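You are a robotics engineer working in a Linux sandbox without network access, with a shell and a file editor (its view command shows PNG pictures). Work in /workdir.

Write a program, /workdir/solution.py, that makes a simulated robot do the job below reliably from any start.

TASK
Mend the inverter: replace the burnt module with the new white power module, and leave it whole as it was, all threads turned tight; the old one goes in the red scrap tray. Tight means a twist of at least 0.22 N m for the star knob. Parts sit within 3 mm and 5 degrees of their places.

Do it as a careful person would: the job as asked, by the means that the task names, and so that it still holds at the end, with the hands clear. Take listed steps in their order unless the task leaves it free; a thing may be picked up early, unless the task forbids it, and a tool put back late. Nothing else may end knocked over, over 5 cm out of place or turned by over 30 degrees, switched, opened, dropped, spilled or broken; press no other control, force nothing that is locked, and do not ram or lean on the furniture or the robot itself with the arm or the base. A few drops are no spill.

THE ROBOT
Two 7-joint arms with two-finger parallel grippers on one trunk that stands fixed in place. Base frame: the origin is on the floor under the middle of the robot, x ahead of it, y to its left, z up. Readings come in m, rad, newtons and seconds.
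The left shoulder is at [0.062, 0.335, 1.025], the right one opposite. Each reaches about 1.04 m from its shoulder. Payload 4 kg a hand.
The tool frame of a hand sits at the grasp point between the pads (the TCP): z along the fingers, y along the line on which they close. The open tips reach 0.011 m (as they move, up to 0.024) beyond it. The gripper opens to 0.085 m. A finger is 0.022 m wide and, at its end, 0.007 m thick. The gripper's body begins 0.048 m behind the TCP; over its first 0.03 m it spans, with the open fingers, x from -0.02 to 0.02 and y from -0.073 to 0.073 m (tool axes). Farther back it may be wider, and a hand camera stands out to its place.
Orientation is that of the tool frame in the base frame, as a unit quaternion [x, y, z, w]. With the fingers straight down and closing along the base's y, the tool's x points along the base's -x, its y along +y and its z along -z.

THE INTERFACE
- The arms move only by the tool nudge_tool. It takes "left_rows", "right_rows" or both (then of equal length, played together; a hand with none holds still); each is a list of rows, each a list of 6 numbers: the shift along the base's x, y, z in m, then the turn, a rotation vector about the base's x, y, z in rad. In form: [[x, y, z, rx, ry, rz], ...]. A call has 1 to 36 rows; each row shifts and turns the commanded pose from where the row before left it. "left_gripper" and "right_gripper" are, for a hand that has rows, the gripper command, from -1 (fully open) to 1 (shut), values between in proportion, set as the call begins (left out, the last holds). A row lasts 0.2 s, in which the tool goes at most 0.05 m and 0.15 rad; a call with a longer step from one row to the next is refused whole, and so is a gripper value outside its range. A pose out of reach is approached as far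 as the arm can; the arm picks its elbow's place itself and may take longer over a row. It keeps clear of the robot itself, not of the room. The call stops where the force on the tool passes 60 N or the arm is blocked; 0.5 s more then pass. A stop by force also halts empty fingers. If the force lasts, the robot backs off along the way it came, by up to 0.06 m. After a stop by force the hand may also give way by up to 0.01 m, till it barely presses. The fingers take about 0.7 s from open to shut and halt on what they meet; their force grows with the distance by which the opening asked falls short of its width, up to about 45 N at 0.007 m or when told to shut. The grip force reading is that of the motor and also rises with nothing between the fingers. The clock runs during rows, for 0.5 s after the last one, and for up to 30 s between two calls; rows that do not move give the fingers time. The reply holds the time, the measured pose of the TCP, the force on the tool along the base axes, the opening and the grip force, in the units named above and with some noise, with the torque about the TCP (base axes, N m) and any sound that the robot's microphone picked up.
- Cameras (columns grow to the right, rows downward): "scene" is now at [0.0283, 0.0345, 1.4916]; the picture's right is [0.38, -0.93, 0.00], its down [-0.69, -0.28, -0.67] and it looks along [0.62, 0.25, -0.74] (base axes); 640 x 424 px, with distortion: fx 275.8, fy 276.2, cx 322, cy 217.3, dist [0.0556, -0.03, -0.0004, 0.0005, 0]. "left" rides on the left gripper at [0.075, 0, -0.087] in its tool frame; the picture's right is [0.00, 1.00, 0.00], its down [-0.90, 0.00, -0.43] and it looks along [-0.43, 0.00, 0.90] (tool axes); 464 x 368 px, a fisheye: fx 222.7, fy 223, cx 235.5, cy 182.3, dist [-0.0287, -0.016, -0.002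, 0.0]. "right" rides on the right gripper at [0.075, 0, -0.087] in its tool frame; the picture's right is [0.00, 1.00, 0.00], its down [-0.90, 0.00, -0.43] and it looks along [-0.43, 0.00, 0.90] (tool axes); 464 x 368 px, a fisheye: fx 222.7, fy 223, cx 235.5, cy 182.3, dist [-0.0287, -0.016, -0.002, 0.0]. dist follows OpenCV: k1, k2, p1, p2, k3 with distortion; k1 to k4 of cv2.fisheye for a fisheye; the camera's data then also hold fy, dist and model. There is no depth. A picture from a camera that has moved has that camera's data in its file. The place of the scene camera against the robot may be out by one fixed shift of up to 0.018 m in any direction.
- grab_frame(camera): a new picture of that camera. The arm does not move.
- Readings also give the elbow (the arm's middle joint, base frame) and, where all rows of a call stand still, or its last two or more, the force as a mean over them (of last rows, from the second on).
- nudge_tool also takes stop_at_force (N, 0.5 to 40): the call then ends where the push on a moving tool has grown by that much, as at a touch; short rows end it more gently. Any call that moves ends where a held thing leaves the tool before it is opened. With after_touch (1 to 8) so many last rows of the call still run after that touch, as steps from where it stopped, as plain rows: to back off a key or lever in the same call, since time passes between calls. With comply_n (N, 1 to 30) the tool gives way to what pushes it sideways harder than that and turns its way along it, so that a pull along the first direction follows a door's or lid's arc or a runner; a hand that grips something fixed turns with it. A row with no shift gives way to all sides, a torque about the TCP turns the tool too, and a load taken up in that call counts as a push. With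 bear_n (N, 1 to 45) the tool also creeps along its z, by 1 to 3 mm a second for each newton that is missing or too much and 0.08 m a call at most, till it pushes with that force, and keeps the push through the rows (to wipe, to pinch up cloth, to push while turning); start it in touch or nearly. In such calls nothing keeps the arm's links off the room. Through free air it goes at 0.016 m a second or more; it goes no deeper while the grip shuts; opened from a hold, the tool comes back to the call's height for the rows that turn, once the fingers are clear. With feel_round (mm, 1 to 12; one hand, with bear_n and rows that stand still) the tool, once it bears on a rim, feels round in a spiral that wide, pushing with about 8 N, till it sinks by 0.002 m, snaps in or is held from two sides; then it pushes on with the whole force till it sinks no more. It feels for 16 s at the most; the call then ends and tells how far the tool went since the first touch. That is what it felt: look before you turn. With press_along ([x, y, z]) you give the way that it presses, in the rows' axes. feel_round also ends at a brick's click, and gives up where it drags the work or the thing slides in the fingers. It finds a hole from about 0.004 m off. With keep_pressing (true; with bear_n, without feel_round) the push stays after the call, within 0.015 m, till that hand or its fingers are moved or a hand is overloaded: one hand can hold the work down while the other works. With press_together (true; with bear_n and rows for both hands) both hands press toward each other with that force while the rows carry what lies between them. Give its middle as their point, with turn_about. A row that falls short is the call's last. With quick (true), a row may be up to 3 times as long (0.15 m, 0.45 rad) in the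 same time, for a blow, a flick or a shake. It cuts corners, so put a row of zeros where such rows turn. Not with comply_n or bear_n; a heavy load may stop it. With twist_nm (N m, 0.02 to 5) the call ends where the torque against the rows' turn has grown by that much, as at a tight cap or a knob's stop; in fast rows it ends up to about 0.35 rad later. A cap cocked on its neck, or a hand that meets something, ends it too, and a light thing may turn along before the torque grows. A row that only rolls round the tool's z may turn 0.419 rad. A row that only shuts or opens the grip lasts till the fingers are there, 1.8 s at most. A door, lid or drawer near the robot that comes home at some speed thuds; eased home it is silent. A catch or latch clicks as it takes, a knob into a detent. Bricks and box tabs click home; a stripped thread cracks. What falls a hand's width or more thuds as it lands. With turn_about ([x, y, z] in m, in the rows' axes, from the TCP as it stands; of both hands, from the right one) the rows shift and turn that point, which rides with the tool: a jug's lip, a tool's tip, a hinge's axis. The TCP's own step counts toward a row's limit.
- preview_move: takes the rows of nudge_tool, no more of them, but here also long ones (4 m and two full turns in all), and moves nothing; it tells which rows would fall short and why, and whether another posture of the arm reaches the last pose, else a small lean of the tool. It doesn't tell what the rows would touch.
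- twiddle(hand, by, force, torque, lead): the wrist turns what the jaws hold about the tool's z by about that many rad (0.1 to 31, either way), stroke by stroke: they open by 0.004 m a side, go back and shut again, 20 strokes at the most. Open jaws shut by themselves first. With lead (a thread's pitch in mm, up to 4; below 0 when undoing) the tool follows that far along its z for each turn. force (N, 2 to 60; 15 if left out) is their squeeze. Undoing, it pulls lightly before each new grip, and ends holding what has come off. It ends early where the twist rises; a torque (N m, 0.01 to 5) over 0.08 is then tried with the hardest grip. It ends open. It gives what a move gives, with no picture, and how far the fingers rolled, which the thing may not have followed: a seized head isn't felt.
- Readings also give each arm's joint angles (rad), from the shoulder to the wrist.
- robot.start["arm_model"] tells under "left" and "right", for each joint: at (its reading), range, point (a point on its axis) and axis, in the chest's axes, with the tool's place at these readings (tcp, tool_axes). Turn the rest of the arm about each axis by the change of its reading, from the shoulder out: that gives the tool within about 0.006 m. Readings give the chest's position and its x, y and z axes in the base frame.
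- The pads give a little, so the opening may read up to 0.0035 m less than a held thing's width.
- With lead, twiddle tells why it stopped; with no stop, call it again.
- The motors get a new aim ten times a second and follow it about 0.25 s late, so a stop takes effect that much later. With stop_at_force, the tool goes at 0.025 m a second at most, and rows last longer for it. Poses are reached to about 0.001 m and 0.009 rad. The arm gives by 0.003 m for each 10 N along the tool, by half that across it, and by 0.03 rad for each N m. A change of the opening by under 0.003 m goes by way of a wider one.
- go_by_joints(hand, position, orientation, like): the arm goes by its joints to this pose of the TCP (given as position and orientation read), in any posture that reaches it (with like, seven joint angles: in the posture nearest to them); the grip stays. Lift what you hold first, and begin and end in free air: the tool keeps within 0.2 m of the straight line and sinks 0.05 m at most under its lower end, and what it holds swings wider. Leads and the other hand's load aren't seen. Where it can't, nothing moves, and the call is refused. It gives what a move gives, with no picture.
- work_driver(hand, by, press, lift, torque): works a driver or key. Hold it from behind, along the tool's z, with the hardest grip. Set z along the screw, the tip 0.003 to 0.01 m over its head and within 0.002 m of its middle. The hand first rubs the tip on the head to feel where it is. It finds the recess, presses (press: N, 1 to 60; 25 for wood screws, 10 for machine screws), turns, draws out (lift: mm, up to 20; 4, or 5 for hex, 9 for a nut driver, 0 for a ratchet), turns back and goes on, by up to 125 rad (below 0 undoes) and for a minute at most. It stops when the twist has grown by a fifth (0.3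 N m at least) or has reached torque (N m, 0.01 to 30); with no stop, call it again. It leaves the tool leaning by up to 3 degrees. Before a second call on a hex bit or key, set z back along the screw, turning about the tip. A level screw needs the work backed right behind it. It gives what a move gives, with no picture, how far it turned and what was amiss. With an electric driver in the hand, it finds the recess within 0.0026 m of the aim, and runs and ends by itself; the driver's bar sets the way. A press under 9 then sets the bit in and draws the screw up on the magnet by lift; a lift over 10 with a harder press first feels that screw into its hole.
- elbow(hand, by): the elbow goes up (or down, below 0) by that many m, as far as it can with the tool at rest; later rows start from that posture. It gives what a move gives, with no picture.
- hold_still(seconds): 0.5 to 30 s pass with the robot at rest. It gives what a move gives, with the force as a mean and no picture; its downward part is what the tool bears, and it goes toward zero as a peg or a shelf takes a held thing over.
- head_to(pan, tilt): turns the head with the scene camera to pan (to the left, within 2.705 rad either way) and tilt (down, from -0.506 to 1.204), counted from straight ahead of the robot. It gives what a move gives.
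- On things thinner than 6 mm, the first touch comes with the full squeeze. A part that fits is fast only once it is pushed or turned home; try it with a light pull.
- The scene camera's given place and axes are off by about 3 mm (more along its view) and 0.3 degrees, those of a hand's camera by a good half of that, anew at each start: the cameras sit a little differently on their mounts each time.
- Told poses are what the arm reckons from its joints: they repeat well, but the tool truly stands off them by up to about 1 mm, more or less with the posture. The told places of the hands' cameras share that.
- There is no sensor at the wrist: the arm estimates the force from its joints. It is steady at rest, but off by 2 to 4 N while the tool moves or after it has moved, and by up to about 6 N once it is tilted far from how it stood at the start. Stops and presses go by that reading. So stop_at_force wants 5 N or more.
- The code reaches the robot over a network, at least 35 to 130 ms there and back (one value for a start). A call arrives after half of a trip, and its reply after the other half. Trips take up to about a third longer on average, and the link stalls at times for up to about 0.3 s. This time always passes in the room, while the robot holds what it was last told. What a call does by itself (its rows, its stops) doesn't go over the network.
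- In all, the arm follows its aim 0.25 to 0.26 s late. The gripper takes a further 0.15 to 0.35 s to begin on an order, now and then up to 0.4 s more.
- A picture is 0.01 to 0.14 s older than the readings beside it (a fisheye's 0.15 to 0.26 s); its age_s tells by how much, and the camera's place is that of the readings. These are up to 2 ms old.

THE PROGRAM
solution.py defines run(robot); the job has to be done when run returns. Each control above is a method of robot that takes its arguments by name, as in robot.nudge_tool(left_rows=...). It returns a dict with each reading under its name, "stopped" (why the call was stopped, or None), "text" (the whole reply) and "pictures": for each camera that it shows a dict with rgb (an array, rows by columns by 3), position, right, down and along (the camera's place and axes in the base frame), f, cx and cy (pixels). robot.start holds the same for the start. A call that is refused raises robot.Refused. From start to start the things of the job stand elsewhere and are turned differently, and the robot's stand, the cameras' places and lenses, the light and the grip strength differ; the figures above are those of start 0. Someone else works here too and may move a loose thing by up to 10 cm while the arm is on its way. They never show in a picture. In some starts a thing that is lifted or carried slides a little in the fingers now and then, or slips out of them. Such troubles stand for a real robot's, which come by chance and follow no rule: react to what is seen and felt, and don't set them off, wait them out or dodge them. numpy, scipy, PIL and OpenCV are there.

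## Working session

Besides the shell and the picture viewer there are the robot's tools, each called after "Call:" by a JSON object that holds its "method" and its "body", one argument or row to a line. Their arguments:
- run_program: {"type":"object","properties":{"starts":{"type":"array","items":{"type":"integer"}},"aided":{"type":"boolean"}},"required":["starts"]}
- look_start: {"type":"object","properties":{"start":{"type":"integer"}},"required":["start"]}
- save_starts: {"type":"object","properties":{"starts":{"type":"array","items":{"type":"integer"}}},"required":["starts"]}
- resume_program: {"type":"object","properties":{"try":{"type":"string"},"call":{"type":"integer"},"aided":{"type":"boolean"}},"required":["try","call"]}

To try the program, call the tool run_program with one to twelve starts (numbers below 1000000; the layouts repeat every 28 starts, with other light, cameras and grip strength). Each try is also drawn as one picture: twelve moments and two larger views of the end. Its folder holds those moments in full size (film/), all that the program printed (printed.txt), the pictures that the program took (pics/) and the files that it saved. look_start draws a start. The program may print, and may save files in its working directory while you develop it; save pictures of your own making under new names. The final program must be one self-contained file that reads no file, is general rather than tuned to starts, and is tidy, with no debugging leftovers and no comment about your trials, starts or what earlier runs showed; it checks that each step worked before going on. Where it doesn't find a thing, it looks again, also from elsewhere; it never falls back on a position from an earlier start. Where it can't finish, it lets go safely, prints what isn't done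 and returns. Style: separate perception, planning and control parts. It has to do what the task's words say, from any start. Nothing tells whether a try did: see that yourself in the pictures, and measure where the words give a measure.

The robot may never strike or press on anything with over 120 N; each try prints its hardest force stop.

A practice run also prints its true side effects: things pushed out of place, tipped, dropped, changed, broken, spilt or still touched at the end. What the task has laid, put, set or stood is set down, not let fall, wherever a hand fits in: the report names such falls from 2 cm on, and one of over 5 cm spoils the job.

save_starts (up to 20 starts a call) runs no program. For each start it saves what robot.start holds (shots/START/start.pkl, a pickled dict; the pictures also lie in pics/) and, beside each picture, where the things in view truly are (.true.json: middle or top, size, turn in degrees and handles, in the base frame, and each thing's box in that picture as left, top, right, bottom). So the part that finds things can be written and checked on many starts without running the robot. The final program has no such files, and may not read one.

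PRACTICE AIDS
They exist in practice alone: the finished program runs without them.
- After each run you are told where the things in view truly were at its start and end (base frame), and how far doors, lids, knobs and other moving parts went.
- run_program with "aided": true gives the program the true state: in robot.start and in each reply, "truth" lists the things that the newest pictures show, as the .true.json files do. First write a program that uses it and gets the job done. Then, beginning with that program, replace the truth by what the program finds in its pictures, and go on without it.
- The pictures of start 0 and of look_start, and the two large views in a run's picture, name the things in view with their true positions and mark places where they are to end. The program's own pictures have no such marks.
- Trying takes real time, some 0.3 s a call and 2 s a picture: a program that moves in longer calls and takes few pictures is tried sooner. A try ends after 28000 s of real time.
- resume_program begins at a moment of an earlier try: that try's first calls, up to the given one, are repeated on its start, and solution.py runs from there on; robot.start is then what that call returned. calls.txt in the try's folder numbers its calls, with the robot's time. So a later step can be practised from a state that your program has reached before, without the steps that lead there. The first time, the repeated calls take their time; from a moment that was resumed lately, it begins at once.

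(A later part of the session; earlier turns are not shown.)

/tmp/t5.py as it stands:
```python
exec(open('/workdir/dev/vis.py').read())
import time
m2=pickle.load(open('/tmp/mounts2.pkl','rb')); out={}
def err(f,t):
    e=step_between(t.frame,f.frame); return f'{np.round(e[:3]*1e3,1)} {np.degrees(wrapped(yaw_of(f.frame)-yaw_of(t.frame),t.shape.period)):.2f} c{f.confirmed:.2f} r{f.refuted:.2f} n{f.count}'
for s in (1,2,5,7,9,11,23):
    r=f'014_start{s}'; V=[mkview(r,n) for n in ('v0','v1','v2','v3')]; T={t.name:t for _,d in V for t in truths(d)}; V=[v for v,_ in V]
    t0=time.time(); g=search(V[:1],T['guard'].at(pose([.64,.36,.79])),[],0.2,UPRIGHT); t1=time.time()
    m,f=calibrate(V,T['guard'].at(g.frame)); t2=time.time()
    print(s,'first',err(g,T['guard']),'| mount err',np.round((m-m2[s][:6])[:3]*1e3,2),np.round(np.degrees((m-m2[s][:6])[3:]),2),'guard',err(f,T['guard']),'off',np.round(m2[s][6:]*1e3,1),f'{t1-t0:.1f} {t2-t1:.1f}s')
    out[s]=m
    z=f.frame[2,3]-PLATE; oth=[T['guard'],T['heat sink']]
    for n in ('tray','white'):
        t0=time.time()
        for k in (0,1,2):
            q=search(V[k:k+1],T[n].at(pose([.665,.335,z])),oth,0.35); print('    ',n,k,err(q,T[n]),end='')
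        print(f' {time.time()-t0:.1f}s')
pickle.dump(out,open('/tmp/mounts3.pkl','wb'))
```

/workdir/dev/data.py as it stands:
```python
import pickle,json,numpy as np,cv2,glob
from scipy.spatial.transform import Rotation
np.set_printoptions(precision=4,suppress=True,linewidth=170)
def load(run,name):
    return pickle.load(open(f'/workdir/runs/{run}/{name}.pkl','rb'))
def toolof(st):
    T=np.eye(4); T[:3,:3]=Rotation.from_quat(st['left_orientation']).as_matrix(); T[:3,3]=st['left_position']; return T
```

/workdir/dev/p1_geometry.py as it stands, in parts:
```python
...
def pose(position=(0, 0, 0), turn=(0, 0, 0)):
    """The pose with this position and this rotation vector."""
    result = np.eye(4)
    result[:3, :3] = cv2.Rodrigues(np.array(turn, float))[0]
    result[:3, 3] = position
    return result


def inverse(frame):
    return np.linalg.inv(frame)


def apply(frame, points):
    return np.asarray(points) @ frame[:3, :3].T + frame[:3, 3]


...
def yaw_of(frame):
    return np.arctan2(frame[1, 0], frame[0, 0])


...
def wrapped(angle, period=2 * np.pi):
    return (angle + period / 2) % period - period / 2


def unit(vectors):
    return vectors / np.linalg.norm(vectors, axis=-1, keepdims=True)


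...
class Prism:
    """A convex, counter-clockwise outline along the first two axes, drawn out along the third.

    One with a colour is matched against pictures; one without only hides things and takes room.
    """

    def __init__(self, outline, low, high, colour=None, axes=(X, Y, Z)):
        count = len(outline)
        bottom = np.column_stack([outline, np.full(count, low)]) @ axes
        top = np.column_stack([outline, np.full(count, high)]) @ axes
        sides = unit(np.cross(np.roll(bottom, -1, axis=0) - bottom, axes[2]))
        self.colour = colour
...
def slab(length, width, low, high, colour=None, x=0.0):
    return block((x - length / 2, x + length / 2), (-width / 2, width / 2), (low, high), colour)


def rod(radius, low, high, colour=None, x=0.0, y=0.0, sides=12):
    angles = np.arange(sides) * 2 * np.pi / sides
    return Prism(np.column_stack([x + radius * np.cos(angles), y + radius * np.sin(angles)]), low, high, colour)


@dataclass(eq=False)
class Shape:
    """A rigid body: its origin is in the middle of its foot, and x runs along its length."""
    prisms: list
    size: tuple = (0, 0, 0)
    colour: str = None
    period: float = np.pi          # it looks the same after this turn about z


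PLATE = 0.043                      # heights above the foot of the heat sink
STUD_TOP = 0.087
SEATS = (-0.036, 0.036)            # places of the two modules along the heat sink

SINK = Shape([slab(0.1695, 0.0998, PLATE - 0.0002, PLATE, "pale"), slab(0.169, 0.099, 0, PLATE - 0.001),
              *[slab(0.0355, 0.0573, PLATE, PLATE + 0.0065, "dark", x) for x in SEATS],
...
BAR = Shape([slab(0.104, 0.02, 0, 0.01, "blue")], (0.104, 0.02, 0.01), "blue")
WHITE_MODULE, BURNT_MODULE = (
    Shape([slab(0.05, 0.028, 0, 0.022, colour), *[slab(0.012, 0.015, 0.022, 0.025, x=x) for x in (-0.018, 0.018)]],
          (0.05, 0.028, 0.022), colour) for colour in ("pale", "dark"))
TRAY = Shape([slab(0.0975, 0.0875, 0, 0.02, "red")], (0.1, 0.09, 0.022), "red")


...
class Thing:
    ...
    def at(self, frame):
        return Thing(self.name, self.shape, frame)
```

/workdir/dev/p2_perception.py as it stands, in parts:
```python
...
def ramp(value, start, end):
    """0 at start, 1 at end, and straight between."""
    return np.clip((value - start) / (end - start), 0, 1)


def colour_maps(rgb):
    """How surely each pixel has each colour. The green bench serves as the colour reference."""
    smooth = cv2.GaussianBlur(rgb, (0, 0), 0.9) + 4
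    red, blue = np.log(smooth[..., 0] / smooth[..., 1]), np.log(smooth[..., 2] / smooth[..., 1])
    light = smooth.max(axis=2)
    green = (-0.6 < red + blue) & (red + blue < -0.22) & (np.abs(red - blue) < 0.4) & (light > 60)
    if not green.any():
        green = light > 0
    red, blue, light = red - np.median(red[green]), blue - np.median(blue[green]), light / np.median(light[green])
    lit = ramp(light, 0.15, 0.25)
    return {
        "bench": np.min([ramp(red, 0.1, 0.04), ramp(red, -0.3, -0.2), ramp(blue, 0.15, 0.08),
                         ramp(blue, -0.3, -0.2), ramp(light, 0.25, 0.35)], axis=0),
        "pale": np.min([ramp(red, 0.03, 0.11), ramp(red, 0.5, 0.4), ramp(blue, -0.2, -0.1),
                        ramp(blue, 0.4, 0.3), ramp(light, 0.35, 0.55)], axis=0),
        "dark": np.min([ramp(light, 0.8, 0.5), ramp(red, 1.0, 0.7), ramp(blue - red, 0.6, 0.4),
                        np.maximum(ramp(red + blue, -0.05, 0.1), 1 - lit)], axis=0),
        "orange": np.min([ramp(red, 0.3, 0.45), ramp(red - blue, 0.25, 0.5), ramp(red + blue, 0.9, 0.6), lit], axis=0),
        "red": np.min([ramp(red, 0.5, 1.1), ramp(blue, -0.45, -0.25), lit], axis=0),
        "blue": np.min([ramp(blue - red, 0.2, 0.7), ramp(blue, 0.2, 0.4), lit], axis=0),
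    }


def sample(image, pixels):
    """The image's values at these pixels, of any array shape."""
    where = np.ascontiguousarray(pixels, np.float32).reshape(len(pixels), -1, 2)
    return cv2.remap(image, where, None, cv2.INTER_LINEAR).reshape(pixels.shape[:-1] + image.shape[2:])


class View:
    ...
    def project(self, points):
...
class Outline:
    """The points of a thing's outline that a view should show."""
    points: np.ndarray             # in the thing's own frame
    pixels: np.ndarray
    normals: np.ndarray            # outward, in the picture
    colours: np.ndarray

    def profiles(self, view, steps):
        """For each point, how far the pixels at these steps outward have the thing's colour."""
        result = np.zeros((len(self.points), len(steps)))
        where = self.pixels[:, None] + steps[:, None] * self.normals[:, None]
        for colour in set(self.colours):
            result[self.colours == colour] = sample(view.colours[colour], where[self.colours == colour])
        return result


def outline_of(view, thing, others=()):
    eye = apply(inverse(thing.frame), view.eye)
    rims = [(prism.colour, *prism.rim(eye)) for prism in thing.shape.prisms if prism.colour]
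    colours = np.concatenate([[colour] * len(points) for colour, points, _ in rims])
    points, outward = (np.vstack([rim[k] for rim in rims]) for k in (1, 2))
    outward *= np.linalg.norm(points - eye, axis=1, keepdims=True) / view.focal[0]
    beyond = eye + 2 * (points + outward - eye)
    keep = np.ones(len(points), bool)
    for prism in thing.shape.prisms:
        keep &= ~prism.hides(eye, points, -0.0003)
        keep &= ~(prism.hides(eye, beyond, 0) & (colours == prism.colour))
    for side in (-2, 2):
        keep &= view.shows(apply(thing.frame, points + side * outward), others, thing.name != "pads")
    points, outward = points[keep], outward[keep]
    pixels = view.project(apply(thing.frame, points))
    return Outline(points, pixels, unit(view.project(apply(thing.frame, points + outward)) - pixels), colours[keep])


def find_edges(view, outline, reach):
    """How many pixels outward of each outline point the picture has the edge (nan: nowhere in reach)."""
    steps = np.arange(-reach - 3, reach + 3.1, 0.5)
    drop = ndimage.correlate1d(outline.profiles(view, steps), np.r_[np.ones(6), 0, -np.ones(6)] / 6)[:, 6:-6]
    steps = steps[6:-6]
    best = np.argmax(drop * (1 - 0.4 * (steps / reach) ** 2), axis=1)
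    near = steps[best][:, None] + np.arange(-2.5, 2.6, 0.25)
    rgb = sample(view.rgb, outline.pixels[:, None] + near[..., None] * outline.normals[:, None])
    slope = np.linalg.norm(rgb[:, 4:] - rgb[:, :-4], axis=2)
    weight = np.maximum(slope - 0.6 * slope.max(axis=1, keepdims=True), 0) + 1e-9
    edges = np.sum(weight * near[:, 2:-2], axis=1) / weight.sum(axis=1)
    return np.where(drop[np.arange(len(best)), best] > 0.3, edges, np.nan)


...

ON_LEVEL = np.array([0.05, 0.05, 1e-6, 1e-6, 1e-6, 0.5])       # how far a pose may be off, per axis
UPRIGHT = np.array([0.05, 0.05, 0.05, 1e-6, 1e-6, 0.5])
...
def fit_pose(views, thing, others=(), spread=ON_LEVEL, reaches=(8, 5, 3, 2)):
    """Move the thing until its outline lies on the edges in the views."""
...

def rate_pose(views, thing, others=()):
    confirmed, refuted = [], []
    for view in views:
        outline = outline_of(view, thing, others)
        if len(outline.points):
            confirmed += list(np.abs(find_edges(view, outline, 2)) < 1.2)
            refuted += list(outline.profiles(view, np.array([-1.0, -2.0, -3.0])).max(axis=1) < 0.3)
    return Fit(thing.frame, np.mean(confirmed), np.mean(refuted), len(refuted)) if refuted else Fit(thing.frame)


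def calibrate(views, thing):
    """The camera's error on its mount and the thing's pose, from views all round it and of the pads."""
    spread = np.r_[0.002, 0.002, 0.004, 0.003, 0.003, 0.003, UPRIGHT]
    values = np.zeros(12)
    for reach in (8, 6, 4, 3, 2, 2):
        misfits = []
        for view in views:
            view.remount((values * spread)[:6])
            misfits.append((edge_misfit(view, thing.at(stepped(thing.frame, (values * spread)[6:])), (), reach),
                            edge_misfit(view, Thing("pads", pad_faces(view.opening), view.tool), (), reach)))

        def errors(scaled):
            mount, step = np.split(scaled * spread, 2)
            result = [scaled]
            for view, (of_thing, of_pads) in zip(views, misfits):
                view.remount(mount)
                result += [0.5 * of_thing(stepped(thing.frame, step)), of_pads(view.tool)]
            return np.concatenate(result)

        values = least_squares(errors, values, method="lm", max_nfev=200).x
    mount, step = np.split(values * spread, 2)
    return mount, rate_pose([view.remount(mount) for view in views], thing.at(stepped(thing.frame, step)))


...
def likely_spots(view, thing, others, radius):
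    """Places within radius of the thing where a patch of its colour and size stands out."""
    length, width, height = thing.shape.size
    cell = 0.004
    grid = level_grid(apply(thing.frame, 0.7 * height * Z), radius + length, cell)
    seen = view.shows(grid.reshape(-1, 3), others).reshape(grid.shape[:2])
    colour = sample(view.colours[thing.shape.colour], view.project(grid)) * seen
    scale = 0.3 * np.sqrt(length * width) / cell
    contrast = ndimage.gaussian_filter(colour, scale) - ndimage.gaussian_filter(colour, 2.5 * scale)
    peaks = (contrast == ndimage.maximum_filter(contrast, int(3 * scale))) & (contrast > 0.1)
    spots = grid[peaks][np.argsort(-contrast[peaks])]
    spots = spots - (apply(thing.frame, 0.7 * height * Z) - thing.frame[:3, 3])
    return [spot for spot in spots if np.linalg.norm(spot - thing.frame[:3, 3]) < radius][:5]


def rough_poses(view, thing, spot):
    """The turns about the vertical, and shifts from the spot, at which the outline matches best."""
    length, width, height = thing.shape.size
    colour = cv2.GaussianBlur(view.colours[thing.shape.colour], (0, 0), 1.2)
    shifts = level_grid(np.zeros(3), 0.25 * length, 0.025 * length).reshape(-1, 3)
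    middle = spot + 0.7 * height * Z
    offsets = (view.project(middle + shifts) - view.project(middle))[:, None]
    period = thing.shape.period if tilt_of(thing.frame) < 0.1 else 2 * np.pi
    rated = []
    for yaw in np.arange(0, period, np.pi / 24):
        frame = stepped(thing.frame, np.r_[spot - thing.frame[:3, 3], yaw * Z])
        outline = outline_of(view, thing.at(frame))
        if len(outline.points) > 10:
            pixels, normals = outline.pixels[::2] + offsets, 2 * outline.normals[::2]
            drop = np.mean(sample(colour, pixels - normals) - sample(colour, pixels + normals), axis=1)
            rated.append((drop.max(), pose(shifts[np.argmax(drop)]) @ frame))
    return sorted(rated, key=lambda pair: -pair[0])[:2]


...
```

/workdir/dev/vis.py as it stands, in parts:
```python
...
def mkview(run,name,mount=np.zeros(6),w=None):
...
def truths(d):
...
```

View /tmp/a.png

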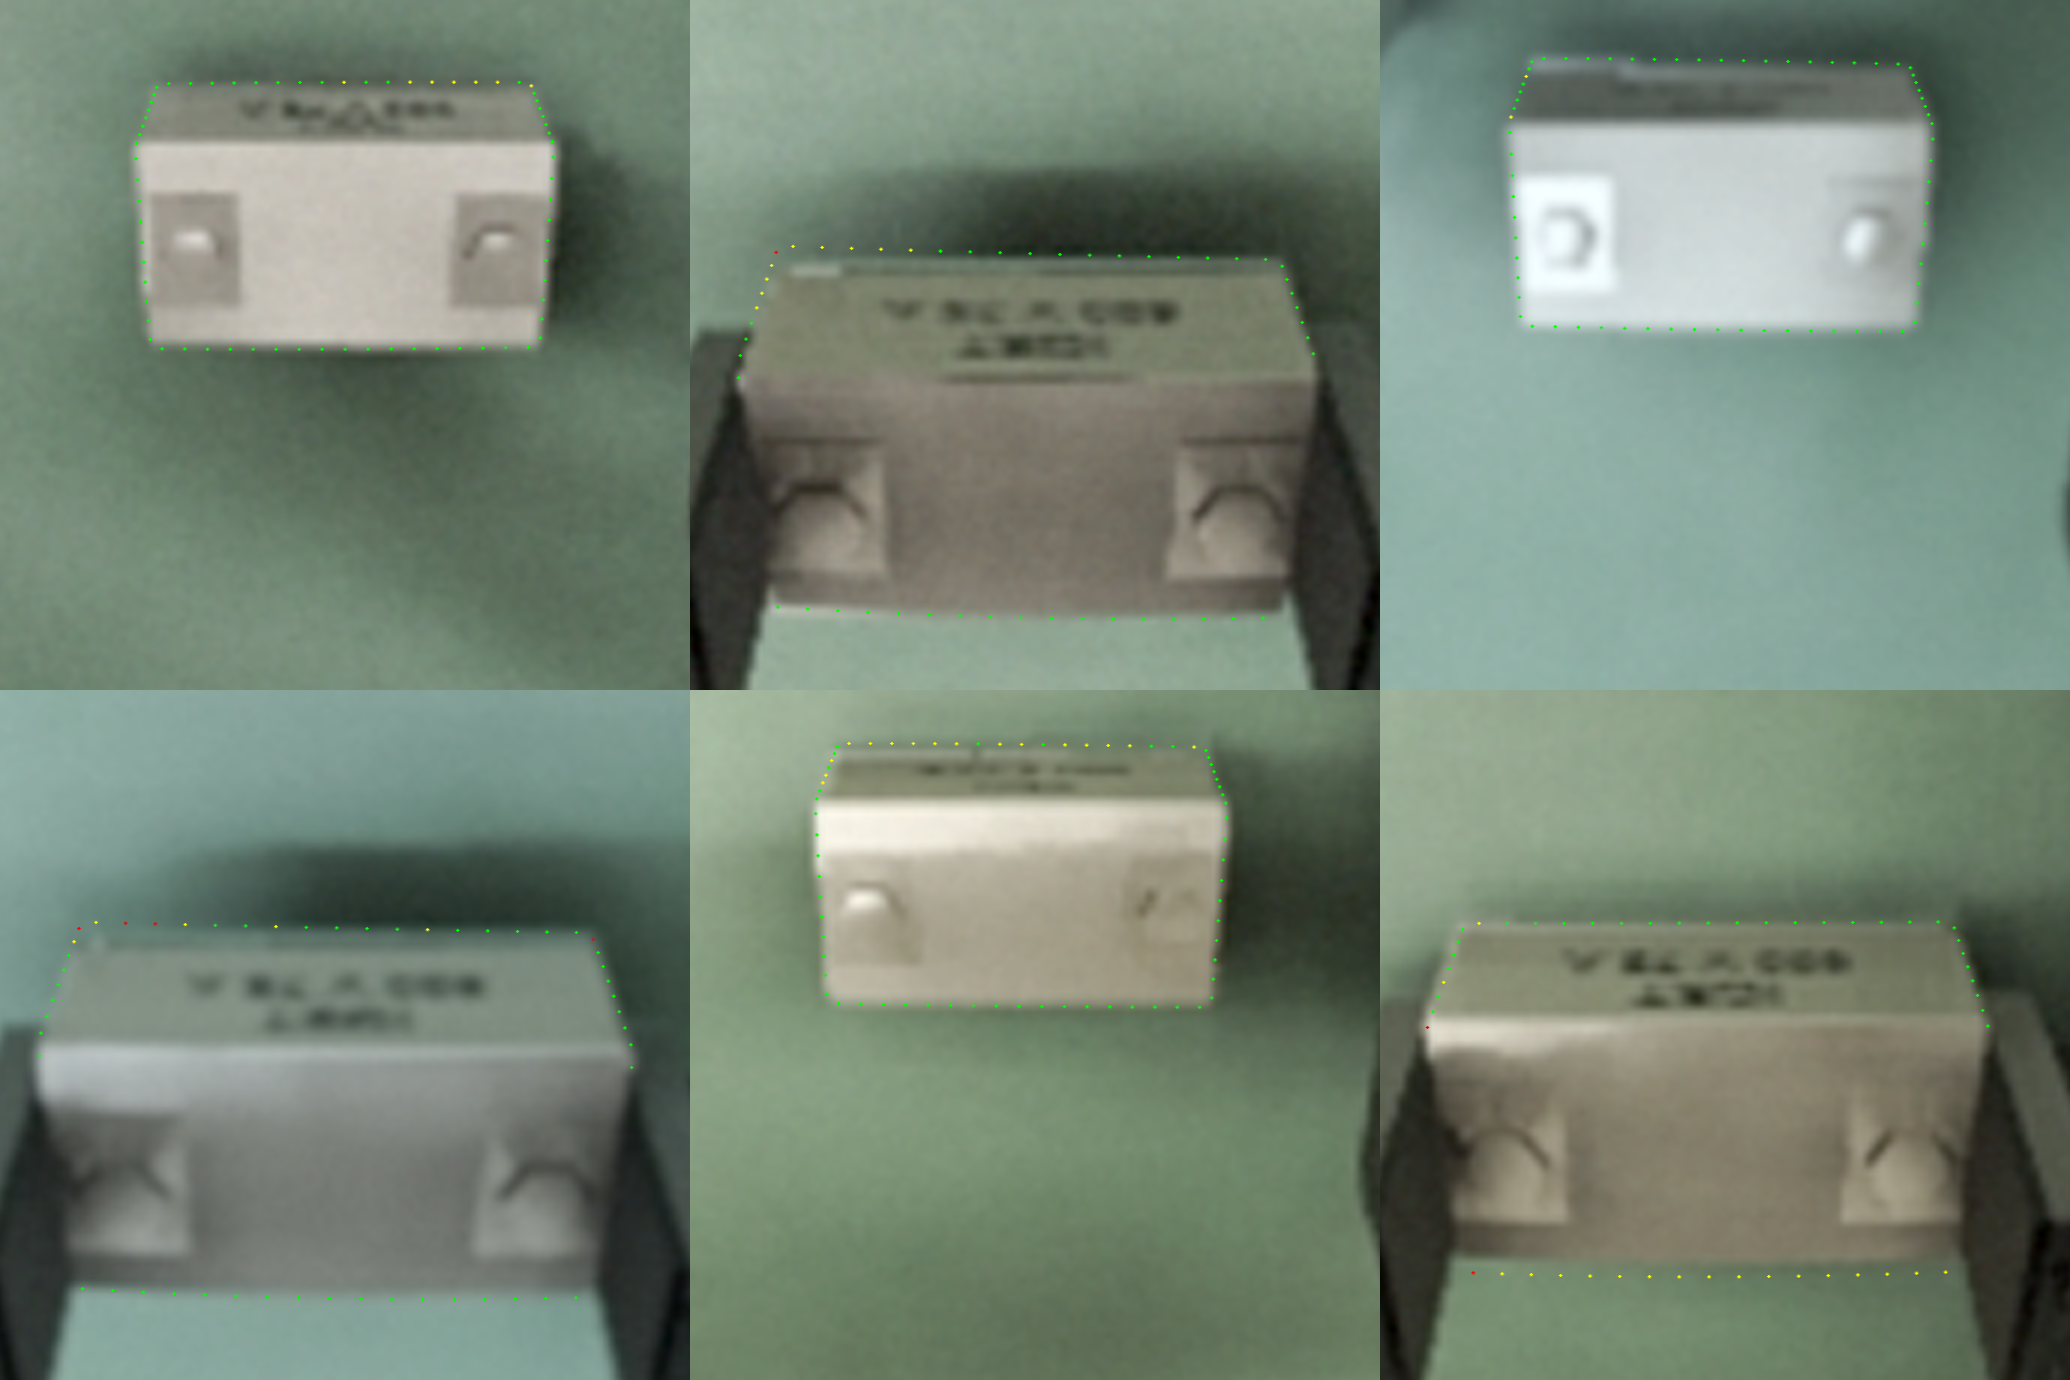

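```bash
cd /workdir && python3 - <<'E'
s=open('/workdir/dev/p1_geometry.py').read()
a=s.index('WHITE_MODULE, BURNT_MODULE = ('); b=s.index('TRAY =')
s=s[:a]+'''WHITE_MODULE, BURNT_MODULE = (
    Shape([slab(0.0495, 0.027, 0.002, 0.0217, colour), slab(0.0495, 0.027, 0.0218, 0.022, "any"),
           slab(0.05, 0.028, 0, 0.001), *[rod(0.003, 0.022, 0.025, x=x, sides=6) for x in (-0.018, 0.018)]],
          (0.05, 0.028, 0.022), colour) for colour in ("pale", "dark"))
'''+s[b:]
s=s.replace("One with a colour is matched against pictures; one without only hides things and takes room.","One with a colour is matched against pictures (\"any\": by its edges alone); one without only\n    hides things and takes room.")
open('/workdir/dev/p1_geometry.py','w').write(s)
s=open('/workdir/dev/p2_perception.py').read()
s=s.replace('''ramp(blue, 0.2, 0.4), lit], axis=0),
''','''ramp(blue, 0.2, 0.4), lit], axis=0),
        "any": np.ones_like(light),
''')
s=s.replace("best = np.argmax(drop * (1 - 0.4 * (steps / reach) ** 2), axis=1)","best = np.argmax((drop + 0.01) * (1 - 0.4 * (steps / reach) ** 2), axis=1)")
s=s.replace("    return np.where(drop[np.arange(len(best)), best] > 0.3, edges, np.nan)","""    found = np.where(outline.colours == "any", slope.max(axis=1) > 10, drop[np.arange(len(best)), best] > 0.3)
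    return np.where(found, edges, np.nan)""")
a=s.index('@dataclass\nclass Fit'); b=s.index('ON_LEVEL =')
s=s[:a]+'''@dataclass
class Fit:
    """A pose found for a thing, and how well the pictures bear it out."""
    frame: np.ndarray
    visible: float = 0.0           # the share of the outline that nothing hides
    confirmed: float = 0.0         # the share of that which lies on an edge of the right colour
    refuted: float = 0.0           # and which has a wrong colour on its inside

    @property
    def score(self):
        return (self.confirmed - self.refuted) * min(self.visible / 0.8, 1)


'''+s[b:]
a=s.index('def rate_pose'); b=s.index('def calibrate')
s=s[:a]+'''def rate_pose(views, thing, others=()):
    confirmed, refuted, visible = [], [], 0.0
    for view in views:
        outline = outline_of(view, thing, others)
        coloured = outline.colours != "any"
        if coloured.any():
            visible = max(visible, outline.visible)
            confirmed += list(np.abs(find_edges(view, outline, 2)[coloured]) < 1.5)
            refuted += list(outline.profiles(view, np.array([-1.0, -2.0, -3.0]))[coloured].max(axis=1) < 0.3)
    return Fit(thing.frame, visible, np.mean(confirmed), np.mean(refuted)) if refuted else Fit(thing.frame)


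'''+s[b:]
s=s.replace('''    colours: np.ndarray

    def profiles''','''    colours: np.ndarray
    visible: float                 # their share of the whole outline

    def profiles''')
s=s.replace('''    for side in (-2, 2):
        keep &=''','''    whole = max(keep.sum(), 1)
    for side in (-2, 2):
        keep &=''')
s=s.replace('''    return Outline(points, pixels, unit(view.project(apply(thing.frame, points + outward)) - pixels), colours[keep])''','''    normals = unit(view.project(apply(thing.frame, points + outward)) - pixels)
    return Outline(points, pixels, normals, colours[keep], keep.sum() / whole)''')
s=s.replace('''    colour = sample(view.colours[thing.shape.colour], view.project(grid)) * seen
    scale = 0.3 * np.sqrt(length * width) / cell
    contrast = ndimage.gaussian_filter(colour, scale) - ndimage.gaussian_filter(colour, 2.5 * scale)''','''    colour = sample(view.colours[thing.shape.colour], view.project(grid)) * seen
    clutter = (1 - sample(view.colours["bench"], view.project(grid))) * seen
    scale = 0.3 * np.sqrt(length * width) / cell
    contrast = ndimage.gaussian_filter(colour, scale) - ndimage.gaussian_filter((colour + clutter) / 2, 2.5 * scale)''')
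s=s.replace('''            pixels, normals = outline.pixels[::2] + offsets, 2 * outline.normals[::2]
            drop = np.mean(sample(colour, pixels - normals) - sample(colour, pixels + normals), axis=1)
            rated.append((drop.max(), pose(shifts[np.argmax(drop)]) @ frame))''','''            use = np.flatnonzero(outline.colours == thing.shape.colour)[::2]
            pixels, normals = outline.pixels[use] + offsets, 2 * outline.normals[use]
            drop = np.mean(sample(colour, pixels - normals) - sample(colour, pixels + normals), axis=1)
            rated.append((drop.max() * outline.visible, pose(shifts[np.argmax(drop)]) @ frame))''').replace("if len(outline.points) > 10:","if outline.visible > 0.4:")
open('/workdir/dev/p2_perception.py','w').write(s)
E
sed -i 's/n{f.count}/v{f.visible:.2f}/' /tmp/t5.py; python3 /tmp/t5.py
cat > /tmp/t8.py <<'E'
exec(open('/workdir/dev/vis.py').read())
m3=pickle.load(open('/tmp/mounts3.pkl','rb'))
HELD=np.array([.003,.002,.0005,.003,.01,.01])
for s in (1,5,7,9,11):
  r=f'014_start{s}'
  for name,looks,helds in (('white',('m0','m1'),('m2','m3','m4','m5')),('guard',('v1','v3'),('g0','g1','g2','g3'))):
    v2,d2=mkview(r,helds[0],m3[s]); L=lambda T,F:np.r_[(inverse(T)@F)[:3,3]*1e3,np.degrees(wrapped(yaw_of(F)-yaw_of(T),np.pi/2))].round(1)
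    o=[]
    for n in looks:
        v,d=mkview(r,n,m3[s]); t=[t for t in truths(d) if t.name==name][0]; f=fit_pose([v],t); o.append(f'{L(v2.tool,f.frame)} {f.confirmed:.2f}')
    g=inverse(v2.tool)@f.frame
    print(s,name,'truth',L(v2.tool,t.frame),'look',*o,end=' held ')
    for n in helds:
        v,d=mkview(r,n,m3[s]); f=fit_pose([v],t.at(v.tool@g),spread=HELD[[0,0,2,4,4,5]],reaches=(5,3,2)); print(L(v.tool,f.frame),f'{f.confirmed:.2f}',end=' ')
    print()
E
python3 /tmp/t8.py
```

```text
1 first [-1.9 -1.2 -2.3] -0.29 c0.99 r0.00 v1.00 | mount err [0.02 0.73 0.67] [0.11 0.02 0.2 ] guard [ 0.1 -1.2 -0.5] -0.17 c0.96 r0.00 v1.00 off [-0.  -1.1] 0.2 0.6s
     tray 0 [ 0.1 -4.1 -0.5] 0.57 c0.99 r0.00 v1.00     tray 1 [-0.9 -5.3 -0.5] 0.30 c0.98 r0.02 v0.83     tray 2 [-0.7 -2.6 -0.5] -0.05 c0.97 r0.01 v1.00 0.7s
     white 0 [ 0.2 -1.  -0.5] 0.17 c0.97 r0.00 v1.00     white 1 [336.1 -14.8  -0.5] 79.40 c0.41 r0.00 v0.63     white 2 [-0.8 -0.2 -0.5] -1.23 c0.93 r0.00 v0.61 1.2s
2 first [ 0.7 -1.7  0.6] 0.05 c0.98 r0.00 v1.00 | mount err [-0.3   0.01  0.84] [ 0.05  0.1  -0.06] guard [-0.2 -1.  -0.9] 0.06 c0.96 r0.00 v1.00 off [-0.2 -0.8] 0.2 0.6s
     tray 0 [ 0.9 -1.8 -0.9] 0.16 c0.96 r0.00 v0.85     tray 1 [ 0.4 -1.6 -0.9] -0.26 c0.97 r0.01 v0.85     tray 2 [ 1.5 -1.9 -0.9] 0.15 c0.93 r0.02 v1.00 0.7s
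     white 0 [ 0.8 -1.3 -0.9] 0.54 c0.77 r0.02 v0.99     white 1 [ 0.4 -0.9 -0.9] 0.50 c0.80 r0.06 v1.00     white 2 [ 0.7 -1.5 -0.9] 0.50 c1.00 r0.00 v1.00 1.1s
5 first [-0.3  1.3  0.5] 0.01 c0.99 r0.01 v1.00 | mount err [-0.32 -0.06  1.43] [-0.09  0.08  0.09] guard [ 0.3  0.5 -1.3] -0.09 c0.97 r0.00 v1.00 off [0.3 0.6] 0.2 1.1s
     tray 0 [ 0.3  0.  -1.3] -0.76 c0.79 r0.01 v0.85     tray 1 [ 0.4  1.8 -1.3] -0.64 c0.96 r0.03 v0.84     tray 2 [ 1.7 -0.3 -1.3] -0.13 c0.96 r0.02 v1.00 0.7s
     white 0 [-0.6  0.4 -1.3] 0.03 c0.91 r0.00 v1.00     white 1 [ 1.   2.  -1.3] 0.03 c0.65 r0.12 v1.00     white 2 [ 1.1  1.1 -1.3] -0.25 c0.92 r0.05 v1.00 1.1s
7 first [ 2.2 -1.9  1.4] -0.07 c0.99 r0.01 v1.00 | mount err [-0.18  0.19  0.4 ] [0.03 0.05 0.04] guard [ 1.8 -1.1 -0.1] -0.07 c0.96 r0.00 v1.00 off [ 1.7 -0.9] 0.2 0.5s
     tray 0 [ 3.4 -2.1 -0.1] -0.42 c0.96 r0.01 v0.86     tray 1 [ 2.9 -2.7 -0.1] 0.03 c0.97 r0.04 v0.86     tray 2 [ 2.8 -3.9 -0.1] 0.14 c0.97 r0.01 v1.00 0.7s
     white 0 [ 2.7 -0.8 -0.1] -0.94 c0.88 r0.00 v1.00     white 1 [ 1.7 -0.4 -0.1] 0.09 c0.74 r0.00 v0.97     white 2 [ 1.8 -1.3 -0.1] 0.17 c0.88 r0.00 v0.76 1.2s
9 first [ 0.4 -0.4 -2.2] -0.09 c1.00 r0.00 v1.00 | mount err [-0.07 -0.28  0.8 ] [-0.04  0.01 -0.09] guard [-0.3 -0.1 -0.5] 0.12 c0.96 r0.00 v1.00 off [-0.3 -0.1] 0.2 0.5s
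     tray 0 [ 0.6 -0.4 -0.5] 0.20 c0.96 r0.01 v0.84     tray 1 [ 0.   0.3 -0.5] 0.39 c0.97 r0.03 v0.85     tray 2 [ 1.  -0.2 -0.5] 0.17 c0.96 r0.02 v1.00 0.7s
     white 0 [-0.1  0.6 -0.5] 0.93 c0.98 r0.00 v1.00     white 1 [-0.3  1.  -0.5] -0.69 c0.71 r0.02 v0.94     white 2 [ 0.1  0.7 -0.5] 0.10 c0.71 r0.23 v1.00 1.2s
11 first [-1.3 -1.2 -4. ] 0.09 c0.99 r0.01 v1.00 | mount err [-0.22 -0.47  0.5 ] [-0.05  0.06 -0.18] guard [-0.3  0.3 -0.6] 0.21 c0.94 r0.00 v1.00 off [-0.2  0.2] 0.3 0.6s
     tray 0 [ 0.  -5.4 -0.6] 0.78 c0.82 r0.02 v1.00     tray 1 [-0.  -0.9 -0.6] 0.91 c0.98 r0.02 v0.77     tray 2 [ 1.3 -0.3 -0.6] 0.26 c0.96 r0.02 v0.98 0.7s
     white 0 [-0.7 -0.3 -0.6] 0.11 c1.00 r0.00 v1.00     white 1 [-0.8  0.3 -0.6] -0.11 c0.70 r0.00 v1.00     white 2 [-0.8 -0.2 -0.6] 0.45 c0.77 r0.20 v1.00 1.3s
23 first [-0.9 -1.5 -5.8] -0.08 c0.99 r0.00 v1.00 | mount err [-0.39 -0.27  0.26] [-0.04  0.13 -0.1 ] guard [-0.  -0.6 -0.5] 0.10 c0.95 r0.00 v1.00 off [-0.  -0.6] 0.3 0.6s
     tray 0 [ 1.2 -2.3 -0.5] 0.02 c0.96 r0.01 v0.85     tray 1 [ 0.4 -2.2 -0.5] 0.19 c1.00 r0.00 v0.86     tray 2 [ 1.5 -1.3 -0.5] 0.12 c0.95 r0.01 v1.00 0.7s
     white 0 [ 0.3 -0.1 -0.5] 0.46 c0.82 r0.00 v1.00     white 1 [ 0.1 -0.3 -0.5] 0.81 c0.86 r0.00 v1.00     white 2 [ 0.3  0.7 -0.5] 0.06 c1.00 r0.00 v1.00 1.3s
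1 white truth [-0.5  0.4 29.4 -0.2] look [-1.4 -0.  29.4 -0.1] 1.00 [-0.9  0.3 29.4 -0.6] 1.00 held [-0.8 -0.2 28.3 -0.1] 0.96 [-1.2  0.1 28.5  0.1] 0.96 [-1.2  0.4 28.4 -0.5] 0.93 [-0.4  0.1 28.8 -0.4] 1.00 
1 guard truth [ 0.2 -0.4 55.4  0. ] look [-1.4 -0.5 55.4 -0.2] 0.99 [-0.7 -0.1 55.4 -0.2] 1.00 held [-1.2  0.2 55.8 -0.2] 1.00 [-1.8 -0.  55.5 -0.3] 1.00 [-0.7 -0.3 55.6 -0.2] 0.99 [-1.3 -0.2 55.8 -0.2] 1.00 
5 white truth [-1.2  0.4 28.9 -0.1] look [ 0.3  1.5 28.9 -0.1] 1.00 [-0.5  1.  28.9 -0.8] 1.00 held [-1.8  0.3 29.  -0.6] 0.95 [-1.5  0.5 29.9 -1.1] 0.98 [-0.2 -0.1 28.6 -1. ] 1.00 [-1.1  0.3 29.3 -0.6] 0.96 
5 guard truth [ 0.5 -0.5 55.   0.1] look [ 1.1 -0.1 55.   0. ] 0.99 [ 0.6 -0.3 55.  -0.1] 1.00 held [-0.  0. 56. -0.] 1.00 [-0.2  0.3 55.9 -0.1] 1.00 [ 0.2  0.9 56.   0.1] 1.00 [ 0.   0.4 56.1  0. ] 1.00 
7 white truth [ 0.8  0.5 28.5  0. ] look [ 2.4  1.7 28.5 -0.2] 0.82 [ 2.7  1.3 28.5 -0.1] 1.00 held [ 2.8  0.8 27.4  0.1] 0.98 [ 2.9  0.8 27.4 -0.6] 0.92 [ 2.1  0.9 27.4 -0.4] 1.00 [ 1.8  0.4 27.8 -0.2] 0.92 
7 guard truth [-0.3 -1.2 54.9  0. ] look [-1.3  0.6 54.9 -0.1] 0.99 [-1.2  0.3 54.9 -0.1] 0.99 held [-1.3  0.4 55.5  0. ] 1.00 [-1.7 -0.  54.7 -0.1] 1.00 [-1.2 -0.2 55.5 -0. ] 1.00 [-0.9 -0.3 55.1 -0.1] 1.00 
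9 white truth [-0.1  0.  28.3 -0.3] look [-0.  -1.1 28.3  0.1] 1.00 [-0.4 -0.7 28.3 -0.6] 0.89 held [ 0.  -0.3 27.5 -0.6] 0.76 [ 0.  -0.2 27.4  0. ] 0.88 [ 0.3 -0.5 28.  -0.2] 0.86 [ 1.5 -0.5 27.4 -0.1] 0.98 
9 guard truth [-0.3 -0.5 54.6  0.2] look [-0.4 -0.9 54.6  0.2] 0.99 [-0.5 -0.5 54.6  0.2] 1.00 held [-1.1 -0.3 55.2  0.2] 1.00 [-0.9 -0.3 55.2  0.2] 1.00 [-0.6 -0.2 55.6  0.3] 1.00 [-0.6 -0.2 55.4  0.2] 1.00 
11 white truth [ 0.2  1.1 29.1  0.1] look [ 0.3  0.1 29.1  0.3] 1.00 [-0.5  1.  29.1 -0.2] 0.97 held [ 0.2 -0.1 28.5  0.4] 0.96 [-0.7  1.  29.1 -0.2] 0.00 [-0.4 -0.1 29.1 -0.1] 0.00 [-0.4  1.  29.1 -0.2] 0.00 
11 guard truth [-0.2 -0.1 54.9  0. ] look [ 0.5 -0.6 54.9  0.2] 1.00 [-0.5 -0.2 54.9  0.1] 1.00 held [-0.5 -0.1 55.4  0.1] 1.00 [-0.8 -0.1 55.2  0. ] 1.00 [-0.5 -0.3 55.4  0.2] 1.00 [-0.4  0.2 55.   0.1] 1.00 
```

```bash
cd /workdir && python3 - <<'E'
import json,glob,pickle,numpy as np
for s in range(28):
    T={}
    for f in glob.glob(f'shots/{s}/pics/*.true.json'):
        for t in json.load(open(f))['things']:
            if 'white' in t['name'] and t['centre'][2]<.78: T['m']=t
            if 'leaflet' in t['name']: T['l']=t
            if 'tray' in t['name']: T['t']=t
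            if 'guard' in t['name']: T['g']=t
    st=pickle.load(open(f'shots/{s}/start.pkl','rb')); P=np.array(st['arm_model']['left']['point']); tcp=np.array(st['arm_model']['left']['tcp'])
    sh=P[1]+st['chest position']
    r=lambda t:round(float(np.hypot(*(np.array(t.get('centre',t.get('top')))-sh)[:2])),3)
    print(s,'g',T['g']['centre'][:2] if 'g' in T else None,'m',(T['m']['centre'][:2],T['m']['yaw'],r(T['m'])) if 'm' in T else None,'tray r',r(T['t']) if 't' in T else None,'leaf',(T['l']['centre'][:2],T['l']['yaw'],T['l']['size'][1]) if 'l' in T else None,st['left_position'],st['left_joint angles'][0::2],st['right_position'])
print(np.linalg.norm(P[3]-P[1]),np.linalg.norm(P[5]-P[3]),np.linalg.norm(tcp-P[5]))
E
```

```text
0 g [0.665, 0.335] m ([0.522, 0.328], -31.0, 0.46) tray r 0.642 leaf None [0.4564, 0.4301, 1.043] [0.436, 0.942, -0.267, -2.602] [0.3739, 0.042, 1.0543]
1 g [0.665, 0.335] m ([0.524, 0.215], 118.0, 0.479) tray r 0.605 leaf None [0.4423, 0.5394, 1.1036] [-0.023, 0.707, -0.211, -2.433] [0.3744, 0.042, 1.0367]
2 g [0.665, 0.285] m ([0.769, 0.239], -58.0, 0.715) tray r 0.698 leaf None [0.4846, 0.4548, 1.0018] [0.173, 0.667, -0.255, -2.606] [0.374, -0.0407, 1.0798]
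3 g [0.665, 0.285] m ([0.542, 0.077], -28.0, 0.539) tray r 0.663 leaf None [0.4159, 0.3509, 1.0847] [2.087, 1.19, 0.747, 2.297] [0.3738, -0.0446, 1.0455]
4 g [0.665, 0.335] m ([0.547, 0.184], -146.0, 0.509) tray r 0.67 leaf None [0.4551, 0.4313, 1.0223] [0.108, 0.475, -0.129, -2.749] [0.376, -0.0163, 1.0826]
5 g [0.665, 0.435] m ([0.552, 0.345], -61.0, 0.49) tray r 0.662 leaf None [0.43, 0.4564, 1.094] [0.478, 1.082, -0.239, -2.536] [0.3751, 0.03, 1.0299]
6 g [0.665, 0.335] m ([0.55, 0.136], 164.0, 0.528) tray r 0.683 leaf None [0.3967, 0.4859, 1.1035] [0.112, 0.653, -0.089, -2.597] [0.3764, 0.0084, 1.0091]
7 g [0.665, 0.335] m ([0.603, 0.205], -170.0, 0.556) tray r 0.681 leaf None [0.4818, 0.4366, 1.0377] [0.469, 1.098, -0.405, -2.485] [0.3743, 0.0393, 1.0827]
8 g [0.665, 0.285] m ([0.537, 0.192], 61.0, 0.497) tray r 0.697 leaf None [0.4732, 0.4303, 1.0442] [0.291, 0.744, -0.227, -2.669] [0.376, -0.0186, 1.1022]
9 g [0.665, 0.435] m ([0.627, 0.254], 18.0, 0.572) tray r 0.664 leaf None [0.4289, 0.4491, 1.0958] [0.134, 0.56, -0.099, -2.712] [0.3743, 0.036, 1.0917]
10 g [0.665, 0.335] m ([0.53, 0.252], -98.0, 0.478) tray r 0.684 leaf None [0.5289, 0.5354, 0.9992] [-0.023, 0.684, -0.358, -2.438] [0.3765, 0.005, 1.0688]
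11 g [0.665, 0.335] m ([0.561, 0.311], -99.0, 0.501) tray r 0.644 leaf None [0.5409, 0.5253, 1.0193] [0.037, 0.778, -0.407, -2.438] [0.3768, -0.0137, 1.0539]
12 g [0.665, 0.335] m ([0.603, 0.136], 59.0, 0.578) tray r 0.683 leaf None [0.4694, 0.4157, 1.1015] [0.15, 0.489, -0.12, -2.808] [0.375, -0.0326, 1.0253]
13 g [0.665, 0.285] m ([0.575, 0.136], 88.0, 0.55) tray r 0.696 leaf None [0.5123, 0.4414, 1.0389] [0.415, 1.112, -0.482, -2.457] [0.3758, 0.0111, 1.0581]
14 g [0.665, 0.285] m ([0.527, 0.267], -26.0, 0.473) tray r 0.655 leaf None [0.4881, 0.5658, 1.0667] [-0.141, 0.614, -0.26, -2.419] [0.3752, -0.0307, 1.05]
15 g [0.665, 0.335] m ([0.546, 0.185], -179.0, 0.509) tray r 0.684 leaf None [0.523, 0.5401, 1.0067] [-0.007, 0.738, -0.379, -2.403] [0.3762, -0.0007, 1.0901]
16 g [0.665, 0.335] m ([0.546, 0.141], 125.0, 0.52) tray r 0.649 leaf None [0.406, 0.4635, 1.1033] [0.539, 1.143, -0.19, -2.532] [0.3751, -0.0246, 1.0074]
17 g [0.665, 0.335] m ([0.568, 0.414], 20.0, 0.513) tray r 0.683 leaf None [0.4579, 0.4302, 1.0812] [0.161, 0.545, -0.129, -2.754] [0.376, 0.0009, 1.0412]
18 g [0.665, 0.335] m ([0.569, 0.122], 151.0, 0.549) tray r 0.681 leaf None [0.421, 0.4254, 1.0713] [0.494, 0.932, -0.161, -2.686] [0.3761, 0.007, 1.032]
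19 g [0.665, 0.435] m ([0.516, 0.28], -14.0, 0.46) tray r 0.639 leaf None [0.3379, 0.5012, 1.0242] [-0.145, 0.443, -0.031, -2.545] [0.3742, 0.0462, 1.0944]
20 g [0.665, 0.435] m ([0.561, 0.317], 82.0, 0.502) tray r 0.666 leaf None [0.4164, 0.5574, 1.027] [-0.23, 0.463, -0.14, -2.428] [0.3758, 0.0151, 1.0162]
21 g [0.665, 0.285] m ([0.541, 0.156], 23.0, 0.513) tray r 0.698 leaf None [0.5558, 0.5074, 0.9956] [0.08, 0.789, -0.44, -2.457] [0.3747, -0.036, 1.0794]
22 g [0.665, 0.285] m ([0.585, 0.132], -37.0, 0.56) tray r 0.696 leaf None [0.489, 0.392, 1.0133] [0.515, 0.981, -0.37, -2.623] [0.376, 0.0131, 1.0449]
23 g [0.665, 0.335] m ([0.767, 0.366], 154.0, 0.708) tray r 0.684 leaf None [0.4768, 0.5528, 1.033] [-0.105, 0.609, -0.25, -2.424] [0.3757, 0.0087, 1.0606]
24 g [0.665, 0.435] m ([0.592, 0.259], 131.0, 0.537) tray r 0.664 leaf None [0.4717, 0.5051, 1.0087] [0.082, 0.717, -0.278, -2.468] [0.3761, 0.0109, 1.0691]
25 g [0.665, 0.335] m ([0.536, 0.143], -172.0, 0.511) tray r 0.682 leaf None [0.4464, 0.4009, 1.0723] [0.428, 0.785, -0.166, -2.77] [0.3742, 0.0392, 1.0755]
26 g [0.665, 0.285] m ([0.588, 0.106], 7.0, 0.579) tray r 0.691 leaf None [0.4126, 0.3547, 1.1016] [-1.059, -1.752, 0.621, 2.492] [0.3749, -0.033, 1.0373]
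27 g [0.665, 0.285] m ([0.565, 0.16], -138.0, 0.532) tray r 0.677 leaf None [0.4814, 0.4383, 1.0655] [0.532, 1.281, -0.478, -2.41] [0.3764, -0.003, 0.9965]
0.42082047241074194 0.3144217867769344 0.3095000646203487
```

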